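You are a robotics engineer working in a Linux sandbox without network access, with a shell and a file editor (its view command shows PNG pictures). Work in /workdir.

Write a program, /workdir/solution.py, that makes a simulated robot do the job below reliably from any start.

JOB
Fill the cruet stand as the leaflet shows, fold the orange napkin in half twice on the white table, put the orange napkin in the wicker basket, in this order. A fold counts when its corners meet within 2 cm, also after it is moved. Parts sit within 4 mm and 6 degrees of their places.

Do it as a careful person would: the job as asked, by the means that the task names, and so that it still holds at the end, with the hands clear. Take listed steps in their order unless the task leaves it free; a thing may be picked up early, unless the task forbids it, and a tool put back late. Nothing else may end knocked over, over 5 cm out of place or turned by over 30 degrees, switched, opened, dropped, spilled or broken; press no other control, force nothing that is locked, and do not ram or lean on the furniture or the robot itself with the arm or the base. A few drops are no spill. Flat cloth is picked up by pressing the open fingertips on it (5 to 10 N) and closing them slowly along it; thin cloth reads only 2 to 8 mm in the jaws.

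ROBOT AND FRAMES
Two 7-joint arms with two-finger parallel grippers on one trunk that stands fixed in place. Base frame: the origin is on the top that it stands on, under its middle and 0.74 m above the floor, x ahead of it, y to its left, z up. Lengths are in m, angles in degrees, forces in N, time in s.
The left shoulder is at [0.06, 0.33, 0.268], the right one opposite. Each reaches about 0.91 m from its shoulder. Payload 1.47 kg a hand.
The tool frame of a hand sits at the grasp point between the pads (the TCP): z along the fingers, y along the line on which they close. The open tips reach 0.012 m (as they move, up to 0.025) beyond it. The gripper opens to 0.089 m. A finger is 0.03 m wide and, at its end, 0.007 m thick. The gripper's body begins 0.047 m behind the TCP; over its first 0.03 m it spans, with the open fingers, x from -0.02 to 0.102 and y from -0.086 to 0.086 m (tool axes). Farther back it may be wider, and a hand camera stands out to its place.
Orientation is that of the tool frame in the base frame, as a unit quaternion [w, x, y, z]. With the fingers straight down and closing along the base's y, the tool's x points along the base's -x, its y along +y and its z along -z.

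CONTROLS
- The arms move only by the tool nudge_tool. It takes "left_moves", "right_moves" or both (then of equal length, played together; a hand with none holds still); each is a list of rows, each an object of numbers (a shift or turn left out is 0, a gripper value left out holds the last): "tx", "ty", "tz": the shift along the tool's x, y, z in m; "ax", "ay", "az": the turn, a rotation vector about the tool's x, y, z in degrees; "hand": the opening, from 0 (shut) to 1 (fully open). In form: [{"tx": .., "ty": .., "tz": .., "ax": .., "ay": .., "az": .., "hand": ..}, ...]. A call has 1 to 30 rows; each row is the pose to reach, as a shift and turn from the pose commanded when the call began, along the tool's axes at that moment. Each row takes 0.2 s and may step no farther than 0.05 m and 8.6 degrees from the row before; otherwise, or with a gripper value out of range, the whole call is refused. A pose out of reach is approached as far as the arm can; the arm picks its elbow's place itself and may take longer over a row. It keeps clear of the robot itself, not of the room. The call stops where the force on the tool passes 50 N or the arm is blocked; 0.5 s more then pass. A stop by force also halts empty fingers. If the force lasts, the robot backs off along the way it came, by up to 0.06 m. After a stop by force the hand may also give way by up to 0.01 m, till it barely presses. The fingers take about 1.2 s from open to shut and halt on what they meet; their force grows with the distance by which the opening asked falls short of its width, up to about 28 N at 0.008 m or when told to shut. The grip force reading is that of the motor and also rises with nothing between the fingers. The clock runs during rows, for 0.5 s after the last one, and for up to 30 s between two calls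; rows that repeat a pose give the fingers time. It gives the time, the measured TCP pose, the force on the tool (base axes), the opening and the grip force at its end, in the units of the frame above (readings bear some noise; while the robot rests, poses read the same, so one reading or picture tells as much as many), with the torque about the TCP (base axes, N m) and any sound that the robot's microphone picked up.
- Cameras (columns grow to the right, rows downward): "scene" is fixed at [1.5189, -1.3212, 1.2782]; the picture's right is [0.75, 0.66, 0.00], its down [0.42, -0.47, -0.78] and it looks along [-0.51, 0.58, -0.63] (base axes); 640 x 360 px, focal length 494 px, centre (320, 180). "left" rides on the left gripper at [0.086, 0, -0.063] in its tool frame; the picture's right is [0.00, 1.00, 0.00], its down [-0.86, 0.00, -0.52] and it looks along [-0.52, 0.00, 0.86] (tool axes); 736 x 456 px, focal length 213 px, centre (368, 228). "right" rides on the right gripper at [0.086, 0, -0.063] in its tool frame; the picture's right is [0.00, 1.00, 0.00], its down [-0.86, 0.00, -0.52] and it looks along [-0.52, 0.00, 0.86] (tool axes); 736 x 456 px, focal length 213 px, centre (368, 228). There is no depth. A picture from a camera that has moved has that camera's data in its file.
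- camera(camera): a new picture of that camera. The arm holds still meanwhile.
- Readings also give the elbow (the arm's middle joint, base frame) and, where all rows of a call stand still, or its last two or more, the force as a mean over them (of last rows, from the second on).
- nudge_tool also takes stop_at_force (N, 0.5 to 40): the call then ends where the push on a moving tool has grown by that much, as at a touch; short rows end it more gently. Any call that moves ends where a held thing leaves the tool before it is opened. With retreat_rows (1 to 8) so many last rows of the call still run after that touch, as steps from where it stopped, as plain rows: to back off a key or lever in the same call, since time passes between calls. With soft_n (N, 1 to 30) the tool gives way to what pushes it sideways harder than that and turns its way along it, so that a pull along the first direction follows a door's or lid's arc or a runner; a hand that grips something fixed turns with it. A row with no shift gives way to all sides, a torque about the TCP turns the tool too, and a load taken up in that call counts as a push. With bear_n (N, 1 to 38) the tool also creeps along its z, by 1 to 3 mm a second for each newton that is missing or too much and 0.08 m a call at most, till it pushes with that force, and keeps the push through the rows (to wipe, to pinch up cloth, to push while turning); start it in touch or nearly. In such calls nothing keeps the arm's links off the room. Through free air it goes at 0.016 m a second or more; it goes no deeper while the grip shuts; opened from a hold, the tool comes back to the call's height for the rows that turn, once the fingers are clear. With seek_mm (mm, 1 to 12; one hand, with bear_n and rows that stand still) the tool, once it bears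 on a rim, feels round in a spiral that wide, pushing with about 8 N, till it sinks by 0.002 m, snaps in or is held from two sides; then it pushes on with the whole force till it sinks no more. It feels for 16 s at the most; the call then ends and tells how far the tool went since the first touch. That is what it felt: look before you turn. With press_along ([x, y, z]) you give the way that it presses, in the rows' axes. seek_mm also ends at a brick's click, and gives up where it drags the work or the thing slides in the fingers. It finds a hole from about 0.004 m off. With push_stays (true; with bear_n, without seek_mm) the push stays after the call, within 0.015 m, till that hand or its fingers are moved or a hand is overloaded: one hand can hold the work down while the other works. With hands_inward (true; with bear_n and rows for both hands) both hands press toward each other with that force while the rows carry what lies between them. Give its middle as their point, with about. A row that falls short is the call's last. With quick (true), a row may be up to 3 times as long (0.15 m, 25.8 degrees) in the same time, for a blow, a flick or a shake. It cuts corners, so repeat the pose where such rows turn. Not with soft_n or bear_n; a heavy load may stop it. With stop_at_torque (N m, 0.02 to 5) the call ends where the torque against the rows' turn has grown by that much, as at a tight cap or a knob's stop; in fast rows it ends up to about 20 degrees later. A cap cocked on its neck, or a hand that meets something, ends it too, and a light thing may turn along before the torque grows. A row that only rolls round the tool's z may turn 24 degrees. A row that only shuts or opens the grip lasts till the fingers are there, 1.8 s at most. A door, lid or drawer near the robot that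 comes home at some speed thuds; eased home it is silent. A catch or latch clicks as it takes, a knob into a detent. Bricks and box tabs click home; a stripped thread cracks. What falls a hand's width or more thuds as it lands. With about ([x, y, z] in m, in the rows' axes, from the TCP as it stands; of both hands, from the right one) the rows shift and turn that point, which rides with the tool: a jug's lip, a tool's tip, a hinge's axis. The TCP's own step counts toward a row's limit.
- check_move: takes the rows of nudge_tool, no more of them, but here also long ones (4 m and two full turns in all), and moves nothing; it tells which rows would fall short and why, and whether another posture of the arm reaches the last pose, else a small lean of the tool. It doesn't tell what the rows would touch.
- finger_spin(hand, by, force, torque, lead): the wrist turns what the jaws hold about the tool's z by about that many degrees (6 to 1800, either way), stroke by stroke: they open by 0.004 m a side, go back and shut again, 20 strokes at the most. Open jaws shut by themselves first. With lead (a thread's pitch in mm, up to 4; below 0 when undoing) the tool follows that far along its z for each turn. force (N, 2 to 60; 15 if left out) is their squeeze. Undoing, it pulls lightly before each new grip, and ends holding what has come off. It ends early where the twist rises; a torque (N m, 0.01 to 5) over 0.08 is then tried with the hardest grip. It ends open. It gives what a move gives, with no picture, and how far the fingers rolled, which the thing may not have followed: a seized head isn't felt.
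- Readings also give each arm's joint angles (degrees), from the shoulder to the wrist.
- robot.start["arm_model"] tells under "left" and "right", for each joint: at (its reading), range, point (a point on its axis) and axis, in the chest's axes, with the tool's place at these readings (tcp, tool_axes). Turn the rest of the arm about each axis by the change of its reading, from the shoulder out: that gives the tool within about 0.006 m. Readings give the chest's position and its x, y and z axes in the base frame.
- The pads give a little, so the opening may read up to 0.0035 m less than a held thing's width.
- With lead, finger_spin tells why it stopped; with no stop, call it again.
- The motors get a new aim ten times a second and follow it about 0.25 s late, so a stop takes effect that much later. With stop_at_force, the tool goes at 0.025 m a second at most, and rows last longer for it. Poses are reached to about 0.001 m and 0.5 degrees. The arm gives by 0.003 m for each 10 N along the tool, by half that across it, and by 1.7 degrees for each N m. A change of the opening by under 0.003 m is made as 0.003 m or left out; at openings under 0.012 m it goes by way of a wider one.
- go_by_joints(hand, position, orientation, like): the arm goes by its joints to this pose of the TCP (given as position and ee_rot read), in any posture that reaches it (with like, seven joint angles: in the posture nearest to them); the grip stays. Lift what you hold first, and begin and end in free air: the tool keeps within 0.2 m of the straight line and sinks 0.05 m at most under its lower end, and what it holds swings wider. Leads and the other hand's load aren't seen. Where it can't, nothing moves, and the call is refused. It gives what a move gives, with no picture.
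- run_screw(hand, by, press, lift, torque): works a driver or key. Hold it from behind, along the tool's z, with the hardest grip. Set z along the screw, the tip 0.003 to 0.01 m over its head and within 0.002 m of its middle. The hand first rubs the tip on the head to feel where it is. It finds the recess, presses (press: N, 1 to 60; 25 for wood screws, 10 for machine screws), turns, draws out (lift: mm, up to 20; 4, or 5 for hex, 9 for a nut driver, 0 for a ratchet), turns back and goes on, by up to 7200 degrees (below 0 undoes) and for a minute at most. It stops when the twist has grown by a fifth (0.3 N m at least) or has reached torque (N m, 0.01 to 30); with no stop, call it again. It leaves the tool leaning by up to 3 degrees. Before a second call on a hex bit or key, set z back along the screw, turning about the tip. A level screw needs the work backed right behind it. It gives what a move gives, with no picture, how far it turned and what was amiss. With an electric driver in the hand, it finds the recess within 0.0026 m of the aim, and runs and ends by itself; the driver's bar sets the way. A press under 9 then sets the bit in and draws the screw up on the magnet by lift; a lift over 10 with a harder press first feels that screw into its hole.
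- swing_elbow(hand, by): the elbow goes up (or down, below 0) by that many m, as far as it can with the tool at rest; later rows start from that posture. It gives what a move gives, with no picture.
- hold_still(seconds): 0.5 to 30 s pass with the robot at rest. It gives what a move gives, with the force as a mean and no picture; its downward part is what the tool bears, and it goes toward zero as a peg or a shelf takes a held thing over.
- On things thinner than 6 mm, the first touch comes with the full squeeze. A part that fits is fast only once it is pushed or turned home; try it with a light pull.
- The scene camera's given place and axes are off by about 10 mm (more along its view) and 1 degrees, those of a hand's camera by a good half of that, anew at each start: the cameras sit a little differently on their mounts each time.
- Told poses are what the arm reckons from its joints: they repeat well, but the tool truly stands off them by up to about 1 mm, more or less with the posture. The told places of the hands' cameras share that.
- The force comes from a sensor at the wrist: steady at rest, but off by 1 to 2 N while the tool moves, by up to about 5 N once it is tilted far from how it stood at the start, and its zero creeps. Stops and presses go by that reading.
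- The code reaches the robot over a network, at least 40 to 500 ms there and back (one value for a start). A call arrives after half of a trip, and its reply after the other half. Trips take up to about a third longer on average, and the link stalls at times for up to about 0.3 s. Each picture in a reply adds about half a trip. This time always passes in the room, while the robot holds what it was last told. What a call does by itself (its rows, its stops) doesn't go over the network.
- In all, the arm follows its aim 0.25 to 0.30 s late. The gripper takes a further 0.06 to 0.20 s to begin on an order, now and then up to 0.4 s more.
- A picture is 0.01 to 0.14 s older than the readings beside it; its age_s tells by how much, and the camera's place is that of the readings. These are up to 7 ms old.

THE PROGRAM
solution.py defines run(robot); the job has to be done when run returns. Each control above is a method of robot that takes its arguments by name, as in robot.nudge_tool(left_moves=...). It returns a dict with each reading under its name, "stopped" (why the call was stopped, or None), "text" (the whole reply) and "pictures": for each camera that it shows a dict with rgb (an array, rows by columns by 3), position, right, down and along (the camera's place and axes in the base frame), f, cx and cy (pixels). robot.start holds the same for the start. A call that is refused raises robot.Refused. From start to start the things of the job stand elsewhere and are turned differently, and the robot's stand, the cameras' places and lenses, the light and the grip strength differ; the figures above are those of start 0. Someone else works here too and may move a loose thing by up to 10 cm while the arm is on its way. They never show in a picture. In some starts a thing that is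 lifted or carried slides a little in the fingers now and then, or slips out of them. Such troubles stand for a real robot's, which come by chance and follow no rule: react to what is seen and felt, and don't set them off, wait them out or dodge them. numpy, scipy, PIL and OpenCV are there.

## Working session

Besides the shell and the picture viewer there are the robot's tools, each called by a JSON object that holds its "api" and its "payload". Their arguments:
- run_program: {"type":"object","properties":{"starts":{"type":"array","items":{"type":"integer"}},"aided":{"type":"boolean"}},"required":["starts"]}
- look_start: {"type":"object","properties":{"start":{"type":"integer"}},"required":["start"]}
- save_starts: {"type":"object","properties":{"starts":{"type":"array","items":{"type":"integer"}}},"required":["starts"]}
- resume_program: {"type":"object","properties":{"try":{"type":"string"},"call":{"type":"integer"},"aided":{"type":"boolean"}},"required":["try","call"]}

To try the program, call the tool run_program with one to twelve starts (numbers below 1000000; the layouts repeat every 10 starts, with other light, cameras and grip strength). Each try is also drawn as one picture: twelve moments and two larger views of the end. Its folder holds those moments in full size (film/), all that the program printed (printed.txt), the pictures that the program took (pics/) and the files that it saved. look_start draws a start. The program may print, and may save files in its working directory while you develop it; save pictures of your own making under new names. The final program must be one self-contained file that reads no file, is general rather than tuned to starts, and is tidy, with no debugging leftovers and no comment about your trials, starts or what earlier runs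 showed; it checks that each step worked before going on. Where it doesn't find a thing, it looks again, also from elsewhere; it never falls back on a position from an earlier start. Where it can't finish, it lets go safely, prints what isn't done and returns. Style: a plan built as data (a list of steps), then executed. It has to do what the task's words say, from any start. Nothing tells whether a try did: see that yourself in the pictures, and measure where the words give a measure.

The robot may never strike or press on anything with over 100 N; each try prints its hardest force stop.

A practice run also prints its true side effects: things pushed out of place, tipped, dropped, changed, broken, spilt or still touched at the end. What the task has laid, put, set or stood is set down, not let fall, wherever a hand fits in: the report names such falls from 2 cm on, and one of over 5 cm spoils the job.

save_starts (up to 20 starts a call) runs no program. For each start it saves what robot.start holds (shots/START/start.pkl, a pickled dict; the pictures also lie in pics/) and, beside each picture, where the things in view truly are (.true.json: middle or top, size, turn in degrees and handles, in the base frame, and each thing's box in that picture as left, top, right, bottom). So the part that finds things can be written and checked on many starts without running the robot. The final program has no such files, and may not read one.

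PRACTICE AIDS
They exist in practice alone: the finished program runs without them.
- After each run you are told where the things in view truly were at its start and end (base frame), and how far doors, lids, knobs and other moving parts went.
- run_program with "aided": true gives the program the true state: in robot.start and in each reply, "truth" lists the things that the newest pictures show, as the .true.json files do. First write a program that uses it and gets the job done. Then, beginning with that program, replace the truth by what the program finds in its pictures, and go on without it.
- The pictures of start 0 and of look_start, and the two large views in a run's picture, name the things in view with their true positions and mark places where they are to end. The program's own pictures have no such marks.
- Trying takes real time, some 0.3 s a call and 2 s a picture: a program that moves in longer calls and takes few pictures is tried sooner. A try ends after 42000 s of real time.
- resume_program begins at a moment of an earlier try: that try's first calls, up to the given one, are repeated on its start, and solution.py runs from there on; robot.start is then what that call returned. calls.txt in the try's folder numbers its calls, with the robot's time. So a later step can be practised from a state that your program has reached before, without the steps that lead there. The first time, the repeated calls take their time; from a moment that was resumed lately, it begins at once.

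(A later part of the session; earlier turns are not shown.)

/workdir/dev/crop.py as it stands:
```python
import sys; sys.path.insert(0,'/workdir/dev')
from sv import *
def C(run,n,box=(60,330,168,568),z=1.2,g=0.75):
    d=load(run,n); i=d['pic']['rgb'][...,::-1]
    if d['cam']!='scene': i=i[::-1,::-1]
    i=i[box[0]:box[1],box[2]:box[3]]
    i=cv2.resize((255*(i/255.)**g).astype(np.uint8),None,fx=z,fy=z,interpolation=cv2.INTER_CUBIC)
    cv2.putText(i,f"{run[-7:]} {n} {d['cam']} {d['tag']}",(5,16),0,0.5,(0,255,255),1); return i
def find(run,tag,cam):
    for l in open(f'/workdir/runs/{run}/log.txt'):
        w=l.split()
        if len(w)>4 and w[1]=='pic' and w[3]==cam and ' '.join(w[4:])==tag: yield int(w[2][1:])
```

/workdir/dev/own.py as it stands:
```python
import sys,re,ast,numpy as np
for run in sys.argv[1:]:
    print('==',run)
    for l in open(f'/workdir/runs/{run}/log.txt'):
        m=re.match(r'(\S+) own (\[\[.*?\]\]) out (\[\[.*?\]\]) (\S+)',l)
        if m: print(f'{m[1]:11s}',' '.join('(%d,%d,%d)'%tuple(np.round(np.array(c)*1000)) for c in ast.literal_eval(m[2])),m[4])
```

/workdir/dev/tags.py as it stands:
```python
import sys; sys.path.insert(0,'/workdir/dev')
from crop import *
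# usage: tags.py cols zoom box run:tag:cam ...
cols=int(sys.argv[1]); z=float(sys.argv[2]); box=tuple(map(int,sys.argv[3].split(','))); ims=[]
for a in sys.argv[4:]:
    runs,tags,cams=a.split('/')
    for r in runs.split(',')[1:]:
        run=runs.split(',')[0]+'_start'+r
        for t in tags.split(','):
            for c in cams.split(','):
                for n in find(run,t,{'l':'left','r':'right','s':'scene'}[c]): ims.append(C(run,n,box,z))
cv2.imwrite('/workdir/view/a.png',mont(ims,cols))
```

{"api": "run_program", "payload": {"starts": [0,1,2,3,4,5,6,7,8,9,10,12], "aided": true}}

```text
start 0: the program ran to its end; ended at 104 s after 56 calls; force stops 0; side effects: none; picture: runs/011_start0/film.png
truly, at the start (base frame, m): cruet stand middle [0.485, -0.145, 0.082], turned 90.0 degrees; table oil bottle middle [0.676, -0.338, 0.068], turned 81.0 degrees; green sauce bottle middle [0.765, -0.353, 0.068], turned 81.0 degrees; table vinegar bottle middle [0.587, -0.323, 0.068], turned 81.0 degrees; table salt shaker middle [0.629, -0.406, 0.037], turned 81.0 degrees; table pepper shaker middle [0.767, -0.429, 0.037], turned 81.0 degrees; table paprika shaker middle [0.56, -0.394, 0.037], turned 81.0 degrees; toothpick holder middle [0.698, -0.418, 0.037], turned 81.0 degrees; orange napkin middle [0.663, 0.375, 0.0], its own corners [[0.838, 0.196, 0.001], [0.839, 0.54, 0.001], [0.497, 0.547, 0.001], [0.496, 0.203, 0.001]], 100% lying open; white table top [0.39, -0.025, 0.0], turned 90.0 degrees; wicker basket inside top [0.7, 0.006, 0.004], turned 94.0 degrees; cruet leaflet middle [0.229, -0.368, 0.133], turned 86.0 degrees
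truly, at the end (base frame, m): cruet stand middle [0.485, -0.145, 0.082], turned 90.0 degrees; table oil bottle middle [0.676, -0.338, 0.068], turned 81.0 degrees; green sauce bottle middle [0.765, -0.353, 0.068], turned 81.0 degrees; table vinegar bottle middle [0.587, -0.323, 0.068], turned 81.0 degrees; table salt shaker middle [0.629, -0.406, 0.037], turned 81.0 degrees; table pepper shaker middle [0.767, -0.429, 0.037], turned 81.0 degrees; table paprika shaker middle [0.56, -0.394, 0.037], turned 81.0 degrees; toothpick holder middle [0.698, -0.418, 0.037], turned 81.0 degrees; orange napkin middle [0.699, 0.01, 0.008], its own corners [[0.801, 0.07, 0.005], [0.764, 0.092, 0.006], [0.765, 0.11, 0.005], [0.763, 0.11, 0.005]], 30% lying open; white table top [0.39, -0.025, 0.0], turned 90.0 degrees; wicker basket inside top [0.7, 0.006, 0.004], turned 94.0 degrees; wicker basket middle [0.7, 0.006, 0.019], turned 94.0 degrees; brown cruet tray middle [0.671, -0.37, 0.006], turned 81.0 degrees
truly, parts that move: burger press plunger slides from 0 (shut) to 85 (open) mm: -0 at the start, -0 to -0 on the way, -0 at the end; salad spinner lid turns from 0 (shut) to 105 (open) degrees: -0 at the start, -0 to -0 on the way, -0 at the end; salad spinner basket turns from 0 (shut) to 360 (open) degrees: -0 at the start, -0 to -0 on the way, -0 at the end
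(14, 0.042, 1, 0.005, 0.08, 9, 0)
 pinch [[0.0024, 0.0024], [0.0024, 0.0024], [0.0024, 0.0024]]
 hang [0, 10, -8] [-6, 8, 2]
fold1 [16, 32, 0] [17, 2, 0] 0.016
 pinch [[0.0116, 0.0028], [0.0116, 0.0028], [0.0112, 0.0028]]
 hang [-5, 6, 0] [-31, -31, -26] [-2, -11, 5]
fold2 [-15, 13, -8] [5, -23, -8] [-7, -14, -2]
basket [-2, 0, 0] [36, -40, 0] [-1, -18, 1] 0.03

start 1: the program ran to its end; ended at 132 s after 57 calls; force stops 0; side effects: none; picture: runs/011_start1/film.png
truly, at the start (base frame, m): cruet stand middle [0.485, -0.045, 0.082], turned 90.0 degrees; table oil bottle middle [0.684, -0.261, 0.068], turned 88.0 degrees; green sauce bottle middle [0.774, -0.265, 0.068], turned 88.0 degrees; table vinegar bottle middle [0.594, -0.257, 0.068], turned 88.0 degrees; table salt shaker middle [0.646, -0.334, 0.037], turned 88.0 degrees; table pepper shaker middle [0.785, -0.34, 0.037], turned 88.0 degrees; table paprika shaker middle [0.576, -0.331, 0.037], turned 88.0 degrees; toothpick holder middle [0.716, -0.337, 0.037], turned 88.0 degrees; orange napkin middle [0.612, 0.437, 0.0], its own corners [[0.8, 0.272, 0.001], [0.774, 0.615, 0.001], [0.433, 0.595, 0.001], [0.459, 0.252, 0.001]], 100% lying open; white table top [0.39, 0.075, 0.0], turned 90.0 degrees; wicker basket inside top [0.693, 0.087, 0.004], turned 91.0 degrees; cruet leaflet middle [0.27, -0.297, 0.133], turned 90.0 degrees
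truly, at the end (base frame, m): cruet stand middle [0.485, -0.045, 0.082], turned 90.0 degrees; table oil bottle middle [0.684, -0.261, 0.068], turned 88.0 degrees; green sauce bottle middle [0.774, -0.265, 0.068], turned 88.0 degrees; table vinegar bottle middle [0.594, -0.257, 0.068], turned 88.0 degrees; table salt shaker middle [0.646, -0.334, 0.037], turned 88.0 degrees; table pepper shaker middle [0.785, -0.34, 0.037], turned 88.0 degrees; table paprika shaker middle [0.576, -0.331, 0.037], turned 88.0 degrees; toothpick holder middle [0.716, -0.337, 0.037], turned 88.0 degrees; orange napkin middle [0.689, 0.092, 0.009], its own corners [[0.786, 0.161, 0.005], [0.772, 0.159, 0.006], [0.773, 0.17, 0.007], [0.761, 0.179, 0.005]], 28% lying open; white table top [0.39, 0.075, 0.0], turned 90.0 degrees; wicker basket inside top [0.693, 0.087, 0.004], turned 91.0 degrees; wicker basket middle [0.693, 0.087, 0.019], turned 91.0 degrees; brown cruet tray middle [0.682, -0.294, 0.006], turned 88.0 degrees
truly, parts that move: burger press plunger slides from 0 (shut) to 85 (open) mm: -0 at the start, -0 to -0 on the way, -0 at the end; salad spinner lid turns from 0 (shut) to 105 (open) degrees: -0 at the start, -0 to -0 on the way, -0 at the end; salad spinner basket turns from 0 (shut) to 360 (open) degrees: -0 at the start, -0 to -0 on the way, -0 at the end
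(7, 0.08, 1, 0.005, 0.08, 9, 0)
 pinch [[0.0028, 0.0028], [0.0028, 0.0028], [0.0028, 0.0028]]
 hang [-36, 39, 12] [-13, -5, 1]
fold1 [8, 7, 1] [3, 3, 1] 0.021
 pinch [[0.0028, 0.0038], [0.0028, 0.0035], [0.0028, 0.0035]]
 hang [-14, 6, -1] [-14, -3, -18] [-5, 5, 5]
fold2 [-17, 1, -3] [9, -13, -3] [-6, -4, -1]
basket [-12, 9, -2] [13, -9, -2] [-1, -11, -1] 0.034

start 2: the program ran to its end; ended at 136 s after 57 calls; force stops 0; side effects: none; picture: runs/011_start2/film.png
truly, at the start (base frame, m): cruet stand middle [0.485, -0.249, 0.082], turned 91.0 degrees; table oil bottle middle [0.639, -0.441, 0.068], turned 93.0 degrees; green sauce bottle middle [0.729, -0.436, 0.068], turned 93.0 degrees; table vinegar bottle middle [0.549, -0.446, 0.068], turned 93.0 degrees; table salt shaker middle [0.608, -0.518, 0.037], turned 93.0 degrees; table pepper shaker middle [0.748, -0.51, 0.037], turned 93.0 degrees; table paprika shaker middle [0.538, -0.521, 0.037], turned 93.0 degrees; toothpick holder middle [0.678, -0.514, 0.037], turned 93.0 degrees; orange napkin middle [0.619, 0.246, 0.0], its own corners [[0.805, 0.078, 0.001], [0.784, 0.421, 0.001], [0.442, 0.407, 0.001], [0.463, 0.064, 0.001]], 100% lying open; white table top [0.39, -0.125, 0.0], turned 90.0 degrees; wicker basket inside top [0.699, -0.117, 0.004], turned 88.0 degrees; cruet leaflet middle [0.239, -0.46, 0.133], turned 93.0 degrees; wicker basket middle [0.699, -0.117, 0.019], turned 88.0 degrees
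truly, at the end (base frame, m): cruet stand middle [0.485, -0.249, 0.082], turned 91.0 degrees; table oil bottle middle [0.639, -0.441, 0.068], turned 93.0 degrees; green sauce bottle middle [0.729, -0.436, 0.068], turned 93.0 degrees; table vinegar bottle middle [0.549, -0.446, 0.068], turned 93.0 degrees; table salt shaker middle [0.608, -0.518, 0.037], turned 93.0 degrees; table pepper shaker middle [0.748, -0.51, 0.037], turned 93.0 degrees; table paprika shaker middle [0.538, -0.521, 0.037], turned 93.0 degrees; toothpick holder middle [0.678, -0.514, 0.037], turned 93.0 degrees; orange napkin middle [0.694, -0.118, 0.007], its own corners [[0.779, -0.195, 0.005], [0.755, -0.219, 0.005], [0.785, -0.187, 0.006], [0.784, -0.184, 0.005]], 29% lying open; white table top [0.39, -0.125, 0.0], turned 90.0 degrees; wicker basket inside top [0.699, -0.117, 0.004], turned 88.0 degrees; wicker basket middle [0.699, -0.117, 0.019], turned 88.0 degrees; brown cruet tray middle [0.641, -0.474, 0.006], turned 93.0 degrees
truly, parts that move: burger press plunger slides from 0 (shut) to 85 (open) mm: -0 at the start, -0 to -0 on the way, -0 at the end; salad spinner lid turns from 0 (shut) to 105 (open) degrees: -0 at the start, -0 to -0 on the way, -0 at the end; salad spinner basket turns from 0 (shut) to 360 (open) degrees: -0 at the start, -0 to -0 on the way, -0 at the end
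(0, 0.042, -1, 0.005, 0.08, 9, 0)
 pinch [[0.0019, 0.0031], [0.0019, 0.0019], [0.0019, 0.0019]]
 hang [-14, 12, 2] [-8, 8, 2]
fold1 [12, 7, -1] [12, 9, 0] 0.017
 pinch [[0.0036, 0.0031], [0.0036, 0.0031], [0.0036, 0.0031]]
 hang [-5, 11, -15] [-20, 5, -14] [20, -17, 22]
fold2 [14, 16, -1] [9, 11, -1] [-14, -14, -1]
basket [-1, 3, -1] [-6, -8, -1] [-30, -32, -1] 0.023

start 3: the program ran to its end; ended at 130 s after 64 calls; force stops 0; side effects: none; picture: runs/011_start3/film.png
truly, at the start (base frame, m): cruet stand middle [0.466, 0.052, 0.082], turned 91.0 degrees; table oil bottle middle [0.665, -0.168, 0.068], turned 87.0 degrees; green sauce bottle middle [0.755, -0.174, 0.068], turned 87.0 degrees; table vinegar bottle middle [0.575, -0.163, 0.068], turned 87.0 degrees; table salt shaker middle [0.626, -0.241, 0.037], turned 87.0 degrees; table pepper shaker middle [0.766, -0.249, 0.037], turned 87.0 degrees; table paprika shaker middle [0.556, -0.237, 0.037], turned 87.0 degrees; toothpick holder middle [0.696, -0.245, 0.037], turned 87.0 degrees; orange napkin middle [0.645, 0.561, 0.0], its own corners [[0.838, 0.402, 0.001], [0.802, 0.743, 0.001], [0.461, 0.714, 0.001], [0.497, 0.372, 0.001]], 100% lying open; white table top [0.39, 0.175, 0.0], turned 90.0 degrees; wicker basket inside top [0.71, 0.126, 0.004], turned 93.0 degrees
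truly, at the end (base frame, m): cruet stand middle [0.466, 0.052, 0.082], turned 91.0 degrees; table oil bottle middle [0.665, -0.168, 0.068], turned 87.0 degrees; green sauce bottle middle [0.755, -0.174, 0.068], turned 87.0 degrees; table salt shaker middle [0.626, -0.241, 0.037], turned 87.0 degrees; table pepper shaker middle [0.766, -0.249, 0.037], turned 87.0 degrees; toothpick holder middle [0.696, -0.245, 0.037], turned 87.0 degrees; orange napkin middle [0.704, 0.133, 0.009], its own corners [[0.808, 0.183, 0.005], [0.773, 0.211, 0.006], [0.762, 0.242, 0.005], [0.778, 0.22, 0.005]], 30% lying open; white table top [0.39, 0.175, 0.0], turned 90.0 degrees; wicker basket inside top [0.71, 0.126, 0.004], turned 93.0 degrees; wicker basket middle [0.71, 0.126, 0.019], turned 93.0 degrees; brown cruet tray middle [0.663, -0.201, 0.006], turned 87.0 degrees
truly, parts that move: burger press plunger slides from 0 (shut) to 85 (open) mm: -0 at the start, -0 to -0 on the way, -0 at the end; salad spinner lid turns from 0 (shut) to 105 (open) degrees: -0 at the start, -0 to -0 on the way, -0 at the end; salad spinner basket turns from 0 (shut) to 360 (open) degrees: -0 at the start, -0 to -0 on the way, -0 at the end
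(20, 0.042, 1, 0.005, 0.08, 9, 1)
 pinch [[0.0023, 0.002], [0.002, 0.0023], [0.002, 0.002]]
 hang [-2, 5, -7] [-28, 4, -4]
fold1 [4, 14, 0] [4, 24, 0] 0.027
 pinch [[0.0031, 0.0039], [0.0031, 0.0035], [0.0031, 0.0035]]
 hang [-25, -24, -18] [-3, -47, -41] [-1, -20, -4]
fold2 [4, -19, 0] [42, -60, 0] [6, -28, 0]
basket [16, -22, 0] [46, -59, 0] [11, -31, 1] 0.035

start 4: the program ran to its end; ended at 126 s after 65 calls; force stops 0; side effects: none; picture: runs/011_start4/film.png
truly, at the start (base frame, m): cruet stand middle [0.485, 0.005, 0.082], turned 90.0 degrees; table oil bottle middle [0.636, -0.18, 0.068], turned 98.0 degrees; green sauce bottle middle [0.725, -0.168, 0.068], turned 98.0 degrees; table vinegar bottle middle [0.547, -0.192, 0.068], turned 98.0 degrees; table salt shaker middle [0.611, -0.259, 0.037], turned 98.0 degrees; table pepper shaker middle [0.75, -0.241, 0.037], turned 98.0 degrees; table paprika shaker middle [0.542, -0.269, 0.037], turned 98.0 degrees; toothpick holder middle [0.68, -0.25, 0.037], turned 98.0 degrees; orange napkin middle [0.647, 0.527, 0.0], its own corners [[0.813, 0.339, 0.001], [0.831, 0.683, 0.001], [0.49, 0.707, 0.001], [0.472, 0.363, 0.001]], 100% lying open; white table top [0.39, 0.125, 0.0], turned 90.0 degrees; wicker basket inside top [0.699, 0.159, 0.004], turned 95.0 degrees; cruet leaflet middle [0.252, -0.215, 0.133], turned 87.0 degrees
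truly, at the end (base frame, m): cruet stand middle [0.485, 0.005, 0.082], turned 90.0 degrees; table oil bottle middle [0.636, -0.18, 0.068], turned 98.0 degrees; green sauce bottle middle [0.725, -0.168, 0.068], turned 98.0 degrees; table vinegar bottle middle [0.547, -0.192, 0.068], turned 98.0 degrees; table salt shaker middle [0.611, -0.259, 0.037], turned 98.0 degrees; table pepper shaker middle [0.75, -0.241, 0.037], turned 98.0 degrees; table paprika shaker middle [0.542, -0.269, 0.037], turned 98.0 degrees; toothpick holder middle [0.68, -0.25, 0.037], turned 98.0 degrees; orange napkin middle [0.701, 0.151, 0.009], its own corners [[0.758, 0.171, 0.005], [0.78, 0.225, 0.01], [0.761, 0.255, 0.005], [0.742, 0.192, 0.007]], 30% lying open; white table top [0.39, 0.125, 0.0], turned 90.0 degrees; wicker basket inside top [0.699, 0.159, 0.004], turned 95.0 degrees; wicker basket middle [0.699, 0.159, 0.019], turned 95.0 degrees; brown cruet tray middle [0.64, -0.213, 0.006], turned 98.0 degrees
truly, parts that move: burger press plunger slides from 0 (shut) to 85 (open) mm: -0 at the start, -0 to -0 on the way, -0 at the end; salad spinner lid turns from 0 (shut) to 105 (open) degrees: -0 at the start, -0 to -0 on the way, -0 at the end; salad spinner basket turns from 0 (shut) to 360 (open) degrees: -0 at the start, -0 to -0 on the way, -0 at the end
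(14, 0.042, 1, 0.005, 0.085, 7, 1)
 pinch [[0.0025, 0.0025], [0.0025, 0.0025], [0.0025, 0.0025]]
 hang [-28, 3, 0] [-21, -1, 2]
fold1 [2, 2, 0] [1, 4, 1] 0.016
 pinch [[0.0027, 0.0035], [0.0027, 0.0025], [0.0027, 0.0025]]
 hang [-42, -41, -31] [-54, -63, -31] [-4, -6, -7]
fold2 [-18, -43, 0] [-26, -60, 0] [3, -10, 1]
basket [-19, -63, 2] [-3, -84, 0] [19, -30, 5] 0.029

start 5: the program ran to its end; ended at 127 s after 63 calls; force stops 0; side effects: none; picture: runs/011_start5/film.png
truly, at the start (base frame, m): cruet stand middle [0.485, -0.095, 0.082], turned 90.0 degrees; table oil bottle middle [0.651, -0.292, 0.068], turned 80.0 degrees; green sauce bottle middle [0.739, -0.307, 0.068], turned 80.0 degrees; table vinegar bottle middle [0.562, -0.276, 0.068], turned 80.0 degrees; table salt shaker middle [0.603, -0.36, 0.037], turned 80.0 degrees; table pepper shaker middle [0.741, -0.384, 0.037], turned 80.0 degrees; table paprika shaker middle [0.534, -0.348, 0.037], turned 80.0 degrees; toothpick holder middle [0.672, -0.372, 0.037], turned 80.0 degrees; orange napkin middle [0.665, 0.389, 0.0], its own corners [[0.834, 0.204, 0.001], [0.846, 0.547, 0.001], [0.505, 0.567, 0.001], [0.492, 0.223, 0.001]], 100% lying open; white table top [0.39, 0.025, 0.0], turned 90.0 degrees; wicker basket inside top [0.706, -0.007, 0.004], turned 98.0 degrees; cruet leaflet middle [0.249, -0.325, 0.133], turned 100.0 degrees
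truly, at the end (base frame, m): cruet stand middle [0.485, -0.095, 0.082], turned 90.0 degrees; table oil bottle middle [0.651, -0.292, 0.068], turned 80.0 degrees; green sauce bottle middle [0.739, -0.307, 0.068], turned 80.0 degrees; table vinegar bottle middle [0.562, -0.276, 0.068], turned 80.0 degrees; table salt shaker middle [0.603, -0.36, 0.037], turned 80.0 degrees; table pepper shaker middle [0.741, -0.384, 0.037], turned 80.0 degrees; table paprika shaker middle [0.534, -0.348, 0.037], turned 80.0 degrees; toothpick holder middle [0.672, -0.372, 0.037], turned 80.0 degrees; orange napkin middle [0.702, -0.003, 0.008], its own corners [[0.774, 0.085, 0.005], [0.776, 0.083, 0.005], [0.793, 0.086, 0.005], [0.74, 0.097, 0.005]], 29% lying open; white table top [0.39, 0.025, 0.0], turned 90.0 degrees; wicker basket inside top [0.706, -0.007, 0.004], turned 98.0 degrees; wicker basket middle [0.706, -0.007, 0.019], turned 98.0 degrees; brown cruet tray middle [0.645, -0.324, 0.006], turned 80.0 degrees
truly, parts that move: burger press plunger slides from 0 (shut) to 85 (open) mm: -0 at the start, -0 to -0 on the way, -0 at the end; salad spinner lid turns from 0 (shut) to 105 (open) degrees: -0 at the start, -0 to -0 on the way, -0 at the end; salad spinner basket turns from 0 (shut) to 360 (open) degrees: -0 at the start, -0 to -0 on the way, -0 at the end
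(0, 0.042, 1, -0.003, 0.08, 9, 1)
 pinch [[0.0024, 0.0024], [0.0024, 0.0024], [0.0024, 0.0024]]
 hang [-14, 9, 3] [-2, 8, 2]
fold1 [14, 7, 0] [14, 1, 0] 0.017
 pinch [[0.0032, 0.004], [0.0032, 0.0036], [0.0032, 0.0036]]
 hang [-19, 14, 37] [-11, 4, 16] [-2, 14, 22]
fold2 [-54, 4, 0] [-24, -18, 0] [-23, 5, 0]
basket [-53, 11, 0] [-19, -1, 0] [-17, -3, 0] 0.029

start 6: the program ran to its end; ended at 127 s after 55 calls; force stops 0; side effects: none; picture: runs/011_start6/film.png
truly, at the start (base frame, m): cruet stand middle [0.485, -0.145, 0.082], turned 90.0 degrees; table oil bottle middle [0.662, -0.338, 0.068], turned 80.0 degrees; green sauce bottle middle [0.75, -0.353, 0.068], turned 80.0 degrees; table vinegar bottle middle [0.573, -0.323, 0.068], turned 80.0 degrees; table salt shaker middle [0.615, -0.406, 0.037], turned 80.0 degrees; table pepper shaker middle [0.753, -0.429, 0.037], turned 80.0 degrees; table paprika shaker middle [0.546, -0.395, 0.037], turned 80.0 degrees; toothpick holder middle [0.684, -0.418, 0.037], turned 80.0 degrees; orange napkin middle [0.582, 0.348, 0.0], its own corners [[0.793, 0.213, 0.001], [0.716, 0.548, 0.001], [0.381, 0.478, 0.001], [0.458, 0.143, 0.001]], 100% lying open; white table top [0.39, -0.025, 0.0], turned 90.0 degrees; wicker basket inside top [0.693, -0.042, 0.004], turned 92.0 degrees; cruet leaflet middle [0.254, -0.394, 0.133], turned 90.0 degrees
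truly, at the end (base frame, m): cruet stand middle [0.485, -0.145, 0.082], turned 90.0 degrees; table oil bottle middle [0.662, -0.338, 0.068], turned 80.0 degrees; green sauce bottle middle [0.75, -0.353, 0.068], turned 80.0 degrees; table salt shaker middle [0.615, -0.406, 0.037], turned 80.0 degrees; table pepper shaker middle [0.753, -0.429, 0.037], turned 80.0 degrees; toothpick holder middle [0.684, -0.418, 0.037], turned 80.0 degrees; orange napkin middle [0.678, -0.033, 0.009], its own corners [[0.769, 0.041, 0.005], [0.771, 0.023, 0.005], [0.757, 0.049, 0.006], [0.747, 0.054, 0.005]], 27% lying open; white table top [0.39, -0.025, 0.0], turned 90.0 degrees; wicker basket inside top [0.693, -0.042, 0.004], turned 92.0 degrees; wicker basket middle [0.693, -0.042, 0.019], turned 92.0 degrees; brown cruet tray middle [0.656, -0.371, 0.006], turned 80.0 degrees
truly, parts that move: burger press plunger slides from 0 (shut) to 85 (open) mm: -0 at the start, -0 to -0 on the way, -0 at the end; salad spinner lid turns from 0 (shut) to 105 (open) degrees: -0 at the start, -0 to -0 on the way, -0 at the end; salad spinner basket turns from 0 (shut) to 360 (open) degrees: -0 at the start, -0 to -0 on the way, -0 at the end
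(14, 0.08, 1, 0.005, 0.08, 9, 0)
 pinch [[0.0029, 0.0029], [0.0029, 0.0029], [0.0029, 0.0029]]
 hang [-16, -9, 1] [-7, -11, 3]
fold1 [-6, 3, 1] [-7, 1, 0] 0.021
 pinch [[0.0029, 0.0035], [0.0029, 0.0035], [0.0029, 0.0035]]
 hang [-29, -14, -16] [-15, -9, -21] [-13, -10, -19]
fold2 [-4, -17, 0] [12, -19, 0] [15, -17, 1]
basket [-10, 5, -1] [12, -8, -1] [14, -26, -1] 0.042

start 7: the program ran to its end; ended at 115 s after 55 calls; force stops 0; side effects: none; picture: runs/011_start7/film.png
truly, at the start (base frame, m): cruet stand middle [0.485, -0.145, 0.082], turned 90.0 degrees; table oil bottle middle [0.654, -0.334, 0.068], turned 94.0 degrees; green sauce bottle middle [0.744, -0.328, 0.068], turned 94.0 degrees; table vinegar bottle middle [0.565, -0.341, 0.068], turned 94.0 degrees; table salt shaker middle [0.625, -0.412, 0.037], turned 94.0 degrees; table pepper shaker middle [0.764, -0.402, 0.037], turned 94.0 degrees; table paprika shaker middle [0.555, -0.416, 0.037], turned 94.0 degrees; toothpick holder middle [0.694, -0.407, 0.037], turned 94.0 degrees; orange napkin middle [0.653, 0.349, 0.0], its own corners [[0.836, 0.179, 0.001], [0.821, 0.522, 0.001], [0.479, 0.513, 0.001], [0.494, 0.17, 0.001]], 100% lying open; white table top [0.39, -0.025, 0.0], turned 90.0 degrees; wicker basket inside top [0.694, -0.009, 0.004], turned 88.0 degrees
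truly, at the end (base frame, m): cruet stand middle [0.485, -0.145, 0.082], turned 90.0 degrees; table oil bottle middle [0.654, -0.334, 0.068], turned 94.0 degrees; green sauce bottle middle [0.744, -0.328, 0.068], turned 94.0 degrees; table vinegar bottle middle [0.565, -0.341, 0.068], turned 94.0 degrees; table salt shaker middle [0.625, -0.412, 0.037], turned 94.0 degrees; table pepper shaker middle [0.764, -0.402, 0.037], turned 94.0 degrees; table paprika shaker middle [0.555, -0.416, 0.037], turned 94.0 degrees; toothpick holder middle [0.694, -0.407, 0.037], turned 94.0 degrees; orange napkin middle [0.694, -0.008, 0.015], its own corners [[0.763, 0.03, 0.005], [0.785, 0.052, 0.007], [0.782, 0.073, 0.005], [0.75, 0.051, 0.005]], 25% lying open; white table top [0.39, -0.025, 0.0], turned 90.0 degrees; wicker basket inside top [0.694, -0.009, 0.004], turned 88.0 degrees; wicker basket middle [0.694, -0.009, 0.019], turned 88.0 degrees; brown cruet tray middle [0.657, -0.367, 0.006], turned 94.0 degrees
truly, parts that move: burger press plunger slides from 0 (shut) to 85 (open) mm: -0 at the start, -0 to -0 on the way, -0 at the end; salad spinner lid turns from 0 (shut) to 105 (open) degrees: -0 at the start, -0 to -0 on the way, -0 at the end; salad spinner basket turns from 0 (shut) to 360 (open) degrees: -0 at the start, -0 to -0 on the way, -0 at the end
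(10, 0.06, 1, 0.005, 0.074, 9, 0)
 pinch [[0.0028, 0.002], [0.002, 0.002], [0.002, 0.002]]
 hang [-18, 3, 0] [-34, 3, 0]
fold1 [4, 6, 0] [3, 12, 0] 0.017
 pinch [[0.0032, 0.0036], [0.0032, 0.0036], [0.0028, 0.0036]]
 hang [-32, -22, 15] [-21, -26, -29] [-1, -4, -2]
fold2 [-59, -38, 0] [-47, -32, 0] [-2, -18, 0]
basket [-32, -22, 0] [-19, -43, 0] [3, -21, 2] 0.043

start 8: the program ran to its end; ended at 139 s after 64 calls; force stops 0; side effects: none; picture: runs/011_start8/film.png
truly, at the start (base frame, m): cruet stand middle [0.472, -0.242, 0.082], turned 89.0 degrees; table oil bottle middle [0.676, -0.435, 0.068], turned 96.0 degrees; green sauce bottle middle [0.765, -0.425, 0.068], turned 96.0 degrees; table vinegar bottle middle [0.586, -0.445, 0.068], turned 96.0 degrees; table salt shaker middle [0.649, -0.514, 0.037], turned 96.0 degrees; table pepper shaker middle [0.788, -0.498, 0.037], turned 96.0 degrees; table paprika shaker middle [0.58, -0.521, 0.037], turned 96.0 degrees; toothpick holder middle [0.719, -0.506, 0.037], turned 96.0 degrees; orange napkin middle [0.638, 0.286, 0.0], its own corners [[0.808, 0.102, 0.001], [0.818, 0.445, 0.001], [0.477, 0.463, 0.001], [0.466, 0.119, 0.001]], 100% lying open; white table top [0.39, -0.125, 0.0], turned 90.0 degrees; wicker basket inside top [0.697, -0.11, 0.004], turned 100.0 degrees; cruet leaflet middle [0.269, -0.472, 0.133], turned 95.0 degrees; wicker basket middle [0.697, -0.11, 0.019], turned 100.0 degrees
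truly, at the end (base frame, m): cruet stand middle [0.472, -0.242, 0.082], turned 89.0 degrees; table oil bottle middle [0.676, -0.435, 0.068], turned 96.0 degrees; green sauce bottle middle [0.765, -0.425, 0.068], turned 96.0 degrees; table vinegar bottle middle [0.586, -0.445, 0.068], turned 96.0 degrees; table salt shaker middle [0.649, -0.514, 0.037], turned 96.0 degrees; table pepper shaker middle [0.788, -0.498, 0.037], turned 96.0 degrees; table paprika shaker middle [0.58, -0.521, 0.037], turned 96.0 degrees; toothpick holder middle [0.719, -0.506, 0.037], turned 96.0 degrees; orange napkin middle [0.691, -0.118, 0.008], its own corners [[0.781, -0.191, 0.005], [0.768, -0.199, 0.007], [0.783, -0.189, 0.006], [0.783, -0.177, 0.006]], 27% lying open; white table top [0.39, -0.125, 0.0], turned 90.0 degrees; wicker basket inside top [0.697, -0.11, 0.004], turned 100.0 degrees; wicker basket middle [0.697, -0.11, 0.019], turned 100.0 degrees; brown cruet tray middle [0.679, -0.468, 0.006], turned 96.0 degrees
truly, parts that move: burger press plunger slides from 0 (shut) to 85 (open) mm: -0 at the start, -0 to -0 on the way, -0 at the end; salad spinner lid turns from 0 (shut) to 105 (open) degrees: -0 at the start, -0 to -0 on the way, -0 at the end; salad spinner basket turns from 0 (shut) to 360 (open) degrees: -0 at the start, -0 to -0 on the way, -0 at the end
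(14, 0.042, -1, 0.005, 0.08, 9, 1)
 pinch [[0.0024, 0.0024], [0.0024, 0.0024], [0.0024, 0.0024]]
 hang [-25, -2, 0] [-11, -1, 1]
fold1 [2, 8, -1] [2, 6, 0] 0.015
 pinch [[0.0073, 0.0032], [0.0057, 0.0032], [0.0035, 0.0032]]
 hang [-10, 0, -2] [-22, -12, 1] [22, -4, 22]
fold2 [-1, 7, -1] [-12, -10, -2] [-20, -10, -1]
basket [0, 12, 0] [-2, -2, -1] [-15, -10, 1] 0.032

start 9: the program ran to its end; ended at 49 s after 22 calls; force stops 0; side effects: basket napkin is still touched; picture: runs/011_start9/film.png
truly, at the start (base frame, m): cruet stand middle [0.464, -0.236, 0.082], turned 92.0 degrees; table oil bottle middle [0.669, -0.44, 0.068], turned 94.0 degrees; green sauce bottle middle [0.759, -0.433, 0.068], turned 94.0 degrees; table vinegar bottle middle [0.579, -0.446, 0.068], turned 94.0 degrees; table salt shaker middle [0.639, -0.517, 0.037], turned 94.0 degrees; table pepper shaker middle [0.779, -0.507, 0.037], turned 94.0 degrees; table paprika shaker middle [0.57, -0.522, 0.037], turned 94.0 degrees; toothpick holder middle [0.709, -0.512, 0.037], turned 94.0 degrees; orange napkin middle [0.611, 0.243, 0.0], its own corners [[0.772, 0.051, 0.001], [0.798, 0.394, 0.001], [0.458, 0.427, 0.001], [0.432, 0.084, 0.001]], 100% lying open; white table top [0.39, -0.125, 0.0], turned 90.0 degrees; wicker basket inside top [0.706, -0.089, 0.004], turned 88.0 degrees; cruet leaflet middle [0.261, -0.465, 0.133], turned 93.0 degrees
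truly, at the end (base frame, m): cruet stand middle [0.464, -0.236, 0.082], turned 92.0 degrees; table oil bottle middle [0.669, -0.44, 0.068], turned 94.0 degrees; green sauce bottle middle [0.759, -0.433, 0.068], turned 94.0 degrees; table vinegar bottle middle [0.579, -0.446, 0.068], turned 94.0 degrees; table salt shaker middle [0.639, -0.517, 0.037], turned 94.0 degrees; table pepper shaker middle [0.779, -0.507, 0.037], turned 94.0 degrees; table paprika shaker middle [0.57, -0.522, 0.037], turned 94.0 degrees; toothpick holder middle [0.709, -0.512, 0.037], turned 94.0 degrees; orange napkin middle [0.39, 0.155, 0.048], its own corners [[0.423, -0.012, 0.001], [0.459, 0.261, 0.018], [0.381, 0.341, 0.037], [0.327, 0.009, 0.001]], 26% lying open; white table top [0.39, -0.125, 0.0], turned 90.0 degrees; wicker basket inside top [0.706, -0.089, 0.004], turned 88.0 degrees; wicker basket middle [0.706, -0.089, 0.019], turned 88.0 degrees; burger press plunger middle [0.49, 0.62, 0.302], slid to -0.0 (shut 0.0, open 0.085); salad spinner basket middle [0.2, 0.655, 0.169], turned to -0.0 degrees (shut 0.0, open 360.0); salad spinner lid middle [0.205, 0.655, 0.255], turned to -0.0 degrees (shut 0.0, open 105.0); cruet leaflet middle [0.261, -0.465, 0.133], turned 93.0 degrees
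truly, parts that move: burger press plunger slides from 0 (shut) to 85 (open) mm: -0 at the start, -0 to -0 on the way, -0 at the end; salad spinner lid turns from 0 (shut) to 105 (open) degrees: -0 at the start, -0 to -0 on the way, -0 at the end; salad spinner basket turns from 0 (shut) to 360 (open) degrees: -0 at the start, -0 to -0 on the way, -0 at the end
(28, 0.042, 1, 0.005, 0.08, 9, 2)
 pinch [[0.0012, 0.0012], [0.0012, 0.0012], [0.0008, 0.0012]]
TROUBLE f1:pinched stopped in row 7 (right hand): the held thing left the tool; the commanded pose is now the measured one

start 10: the program ran to its end; ended at 138 s after 61 calls; force stops 0; side effects: none; picture: runs/011_start10/film.png
truly, at the start (base frame, m): cruet stand middle [0.485, -0.145, 0.082], turned 90.0 degrees; table oil bottle middle [0.676, -0.338, 0.068], turned 81.0 degrees; green sauce bottle middle [0.765, -0.353, 0.068], turned 81.0 degrees; table vinegar bottle middle [0.587, -0.323, 0.068], turned 81.0 degrees; table salt shaker middle [0.629, -0.406, 0.037], turned 81.0 degrees; table pepper shaker middle [0.767, -0.429, 0.037], turned 81.0 degrees; table paprika shaker middle [0.56, -0.394, 0.037], turned 81.0 degrees; toothpick holder middle [0.698, -0.418, 0.037], turned 81.0 degrees; orange napkin middle [0.663, 0.375, 0.0], its own corners [[0.838, 0.196, 0.001], [0.839, 0.54, 0.001], [0.497, 0.547, 0.001], [0.496, 0.203, 0.001]], 100% lying open; white table top [0.39, -0.025, 0.0], turned 90.0 degrees; wicker basket inside top [0.7, 0.006, 0.004], turned 94.0 degrees; cruet leaflet middle [0.229, -0.368, 0.133], turned 86.0 degrees; wicker basket middle [0.7, 0.006, 0.019], turned 94.0 degrees
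truly, at the end (base frame, m): cruet stand middle [0.485, -0.145, 0.082], turned 90.0 degrees; table oil bottle middle [0.676, -0.338, 0.068], turned 81.0 degrees; green sauce bottle middle [0.765, -0.353, 0.068], turned 81.0 degrees; table vinegar bottle middle [0.587, -0.323, 0.068], turned 81.0 degrees; table salt shaker middle [0.629, -0.406, 0.037], turned 81.0 degrees; table pepper shaker middle [0.767, -0.429, 0.037], turned 81.0 degrees; table paprika shaker middle [0.56, -0.394, 0.037], turned 81.0 degrees; toothpick holder middle [0.698, -0.418, 0.037], turned 81.0 degrees; orange napkin middle [0.696, 0.007, 0.012], its own corners [[0.797, 0.057, 0.005], [0.771, 0.088, 0.005], [0.77, 0.102, 0.005], [0.762, 0.092, 0.005]], 28% lying open; white table top [0.39, -0.025, 0.0], turned 90.0 degrees; wicker basket inside top [0.7, 0.006, 0.004], turned 94.0 degrees; wicker basket middle [0.7, 0.006, 0.019], turned 94.0 degrees; brown cruet tray middle [0.671, -0.37, 0.006], turned 81.0 degrees
truly, parts that move: burger press plunger slides from 0 (shut) to 85 (open) mm: -0 at the start, -0 to -0 on the way, -0 at the end; salad spinner lid turns from 0 (shut) to 105 (open) degrees: -0 at the start, -0 to -0 on the way, -0 at the end; salad spinner basket turns from 0 (shut) to 360 (open) degrees: -0 at the start, -0 to -0 on the way, -0 at the end
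(0, 0.042, 1, 0.005, 0.08, 9, 2)
 pinch [[0.0027, 0.0027], [0.002, 0.002], [0.002, 0.002]]
 hang [-17, 9, 2] [-8, 9, 2]
fold1 [13, 8, 0] [13, 5, 0] 0.017
 pinch [[0.004, 0.0045], [0.0032, 0.0032], [0.0032, 0.0032]]
 hang [-14, -16, 1] [-8, -48, -26] [-6, -11, -1]
fold2 [-16, -17, 0] [-14, -49, 0] [-1, -15, 0]
basket [-8, -10, 0] [27, -45, 0] [1, -14, 0] 0.049

start 12: the program ran to its end; ended at 125 s after 61 calls; force stops 0; side effects: none; picture: runs/011_start12/film.png
truly, at the start (base frame, m): cruet stand middle [0.485, -0.249, 0.082], turned 91.0 degrees; table oil bottle middle [0.639, -0.441, 0.068], turned 93.0 degrees; green sauce bottle middle [0.729, -0.436, 0.068], turned 93.0 degrees; table vinegar bottle middle [0.549, -0.446, 0.068], turned 93.0 degrees; table salt shaker middle [0.608, -0.518, 0.037], turned 93.0 degrees; table pepper shaker middle [0.748, -0.51, 0.037], turned 93.0 degrees; table paprika shaker middle [0.538, -0.521, 0.037], turned 93.0 degrees; toothpick holder middle [0.678, -0.514, 0.037], turned 93.0 degrees; orange napkin middle [0.619, 0.246, 0.0], its own corners [[0.805, 0.078, 0.001], [0.784, 0.421, 0.001], [0.442, 0.407, 0.001], [0.463, 0.064, 0.001]], 100% lying open; white table top [0.39, -0.125, 0.0], turned 90.0 degrees; wicker basket inside top [0.699, -0.117, 0.004], turned 88.0 degrees; cruet leaflet middle [0.239, -0.46, 0.133], turned 93.0 degrees
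truly, at the end (base frame, m): cruet stand middle [0.485, -0.249, 0.082], turned 91.0 degrees; table oil bottle middle [0.639, -0.441, 0.068], turned 93.0 degrees; green sauce bottle middle [0.729, -0.436, 0.068], turned 93.0 degrees; table vinegar bottle middle [0.549, -0.446, 0.068], turned 93.0 degrees; table salt shaker middle [0.608, -0.518, 0.037], turned 93.0 degrees; table pepper shaker middle [0.748, -0.51, 0.037], turned 93.0 degrees; table paprika shaker middle [0.538, -0.521, 0.037], turned 93.0 degrees; toothpick holder middle [0.678, -0.514, 0.037], turned 93.0 degrees; orange napkin middle [0.699, -0.134, 0.013], its own corners [[0.756, -0.141, 0.005], [0.782, -0.129, 0.005], [0.784, -0.042, 0.005], [0.77, -0.038, 0.005]], 30% lying open; white table top [0.39, -0.125, 0.0], turned 90.0 degrees; wicker basket inside top [0.699, -0.117, 0.004], turned 88.0 degrees; wicker basket middle [0.699, -0.117, 0.019], turned 88.0 degrees; brown cruet tray middle [0.641, -0.474, 0.006], turned 93.0 degrees
truly, parts that move: burger press plunger slides from 0 (shut) to 85 (open) mm: -0 at the start, -0 to -0 on the way, -0 at the end; salad spinner lid turns from 0 (shut) to 105 (open) degrees: -0 at the start, -0 to -0 on the way, -0 at the end; salad spinner basket turns from 0 (shut) to 360 (open) degrees: -0 at the start, -0 to -0 on the way, -0 at the end
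(14, 0.042, 1, 0.005, 0.085, 9, 2)
 pinch [[0.002, 0.0025], [0.002, 0.0025], [0.002, 0.0025]]
 hang [-21, 3, 0] [-16, -1, 1]
fold1 [4, 10, 0] [4, 5, 1] 0.016
 pinch [[0.004, 0.002], [0.0035, 0.002], [0.0035, 0.002]]
 hang [-14, 1, 0] [-66, -65, -24] [15, -53, -24]
fold2 [-13, -3, 0] [-49, -79, 0] [-18, -60, 0]
basket [-14, 4, 0] [-28, -99, 0] [-2, -87, 0] 0.051
```

```bash
cd /workdir
python dev/tags.py 4 2.0 120,250,268,468 011,10,12/f2:mid,f2:pinched/l 011,4,8/f2:first,f2:mid/r,l 011,1,6/f2:pinched/r,l
```

```text
(no output)
```

View /workdir/view/a.png

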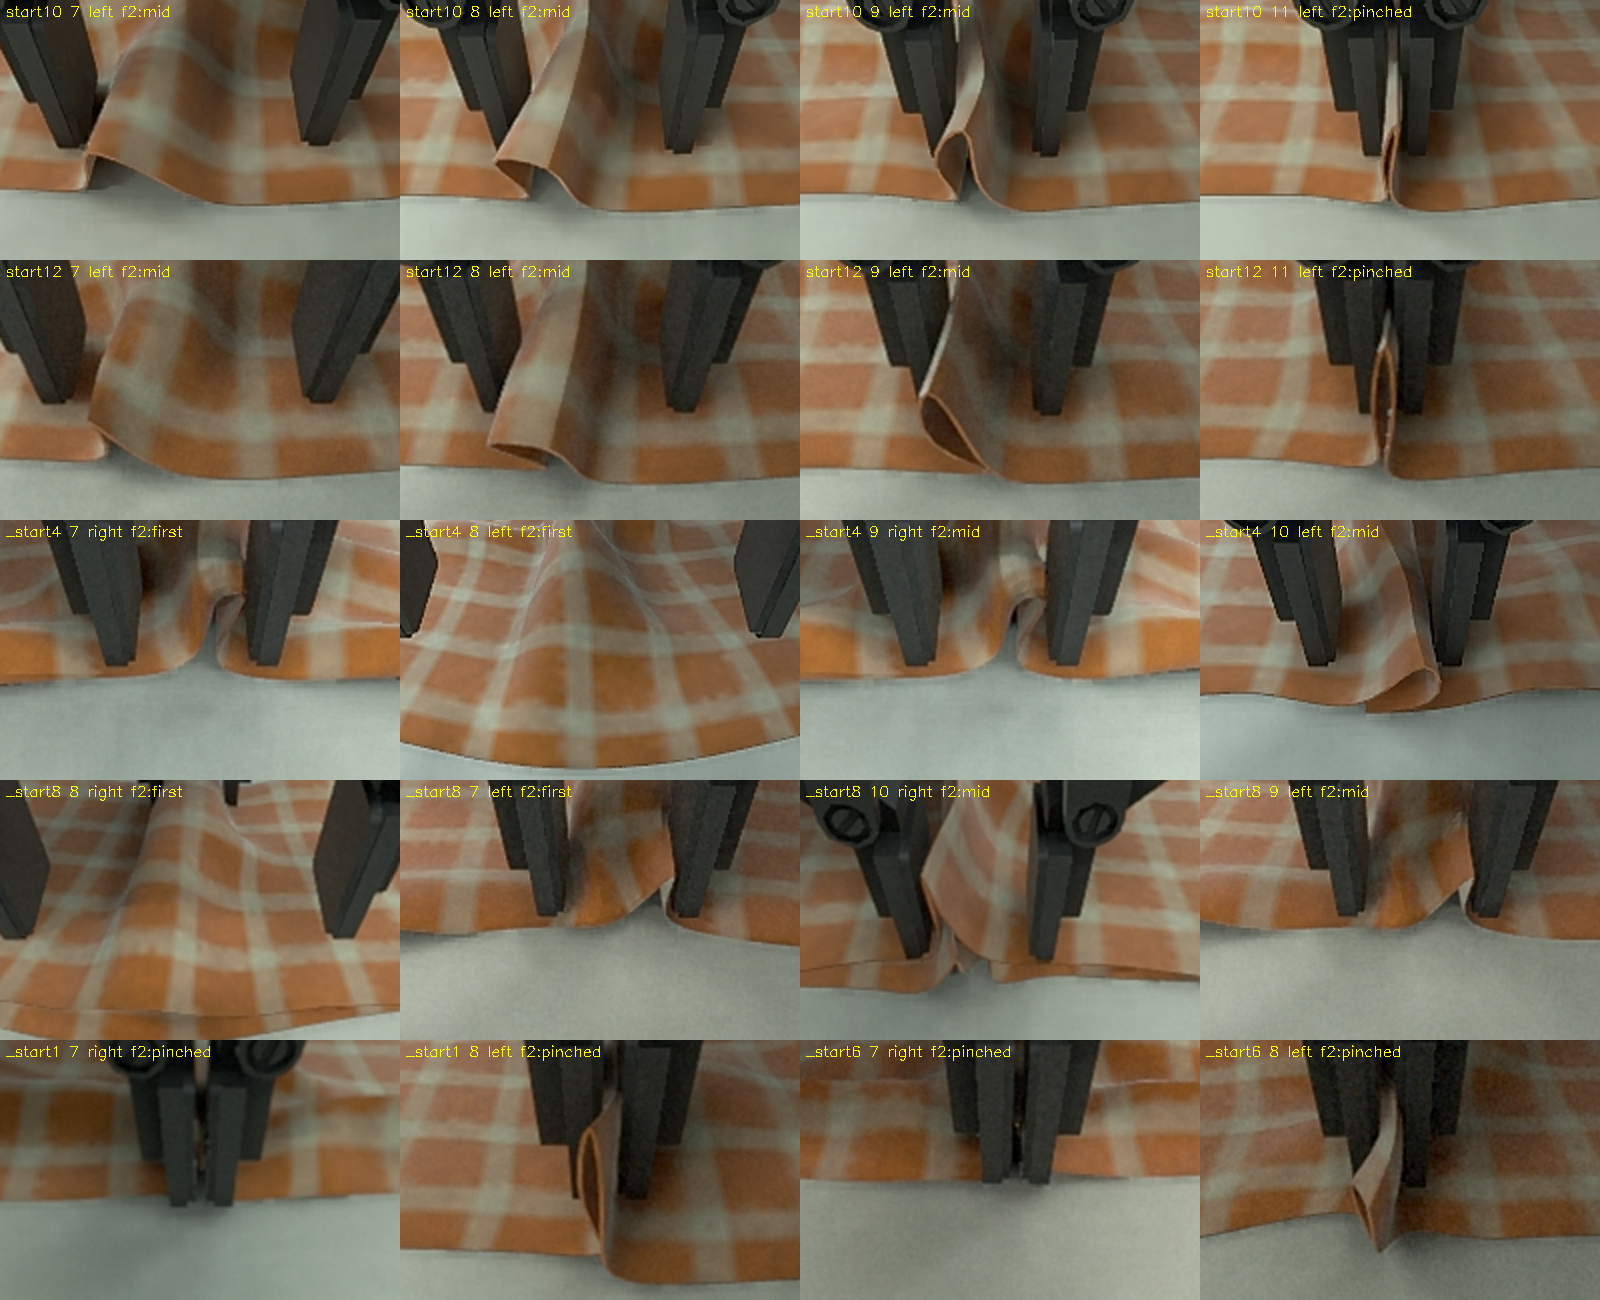

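```bash
cd /workdir; python dev/own.py 011_start1 011_start6 011_start8 011_start4| grep -E "==|f1:(pin|done)|f2:(pin|up|open)|ca:(up|done)"; python dev/tags.py 4 1.0 100,420,168,568 011,1,6/f2:up,f2:open,ca:up,ca:done/l 011,8,2/f2:up,f2:open,ca:up,ca:done/r
```

```text
== 011_start1
f1:pinched  (512,131,1) (516,475,1) (251,475,1) (258,136,1) 0.025
f1:done     (200,276,1) (544,285,1) (547,288,2) (208,283,2) 0.021
f2:pinched  (231,276,1) (512,285,1) (515,291,2) (244,289,1) 0.037
f2:up       (376,276,10) (385,284,33) (390,279,28) (376,285,27) 0.196
f2:open     (515,267,1) (500,276,3) (506,280,4) (489,281,1) 0.048
ca:up       (463,276,39) (491,277,66) (495,284,61) (462,292,58) 0.228
ca:done     (786,161,5) (772,159,6) (773,170,7) (761,179,5) 0.034
== 011_start6
f1:pinched  (506,33,1) (507,377,1) (256,370,1) (257,27,1) 0.019
f1:done     (210,182,1) (554,184,1) (547,185,1) (204,185,2) 0.021
f2:pinched  (250,186,1) (517,185,1) (501,194,2) (248,189,2) 0.04
f2:up       (381,182,23) (383,181,25) (396,191,44) (367,177,28) 0.199
f2:open     (496,179,1) (499,181,2) (484,198,1) (480,181,1) 0.05
ca:up       (454,191,51) (465,171,49) (467,188,65) (449,187,58) 0.228
ca:done     (769,41,5) (771,23,5) (757,49,6) (747,54,5) 0.042
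== 011_start8
f1:pinched  (519,-69,1) (512,275,1) (224,274,1) (228,-70,1) 0.018
f1:done     (196,-63,2) (540,-65,1) (542,-59,1) (198,-55,1) 0.015
f2:pinched  (238,-66,2) (493,-66,1) (509,-57,1) (238,-56,1) 0.041
f2:up       (360,-71,28) (404,-63,49) (382,-59,27) (372,-59,25) 0.199
f2:open     (471,-72,1) (463,-72,2) (483,-62,3) (482,-55,2) 0.049
ca:up       (449,-68,56) (466,-68,73) (462,-64,57) (457,-56,53) 0.227
ca:done     (781,-191,5) (768,-199,7) (783,-189,6) (783,-177,6) 0.032
== 011_start4
f1:pinched  (531,179,1) (529,523,1) (242,527,1) (240,183,1) 0.018
f1:done     (208,332,1) (552,334,1) (553,338,2) (210,334,1) 0.016
f2:pinched  (224,308,1) (505,332,1) (505,342,2) (232,313,2) 0.04
f2:up       (345,267,1) (395,324,25) (399,330,32) (357,289,1) 0.196
f2:open     (470,276,1) (499,326,2) (496,336,1) (478,293,1) 0.046
ca:up       (445,276,14) (462,312,43) (461,328,59) (437,299,35) 0.224
ca:done     (758,171,5) (780,225,10) (761,255,5) (742,192,7) 0.029
```

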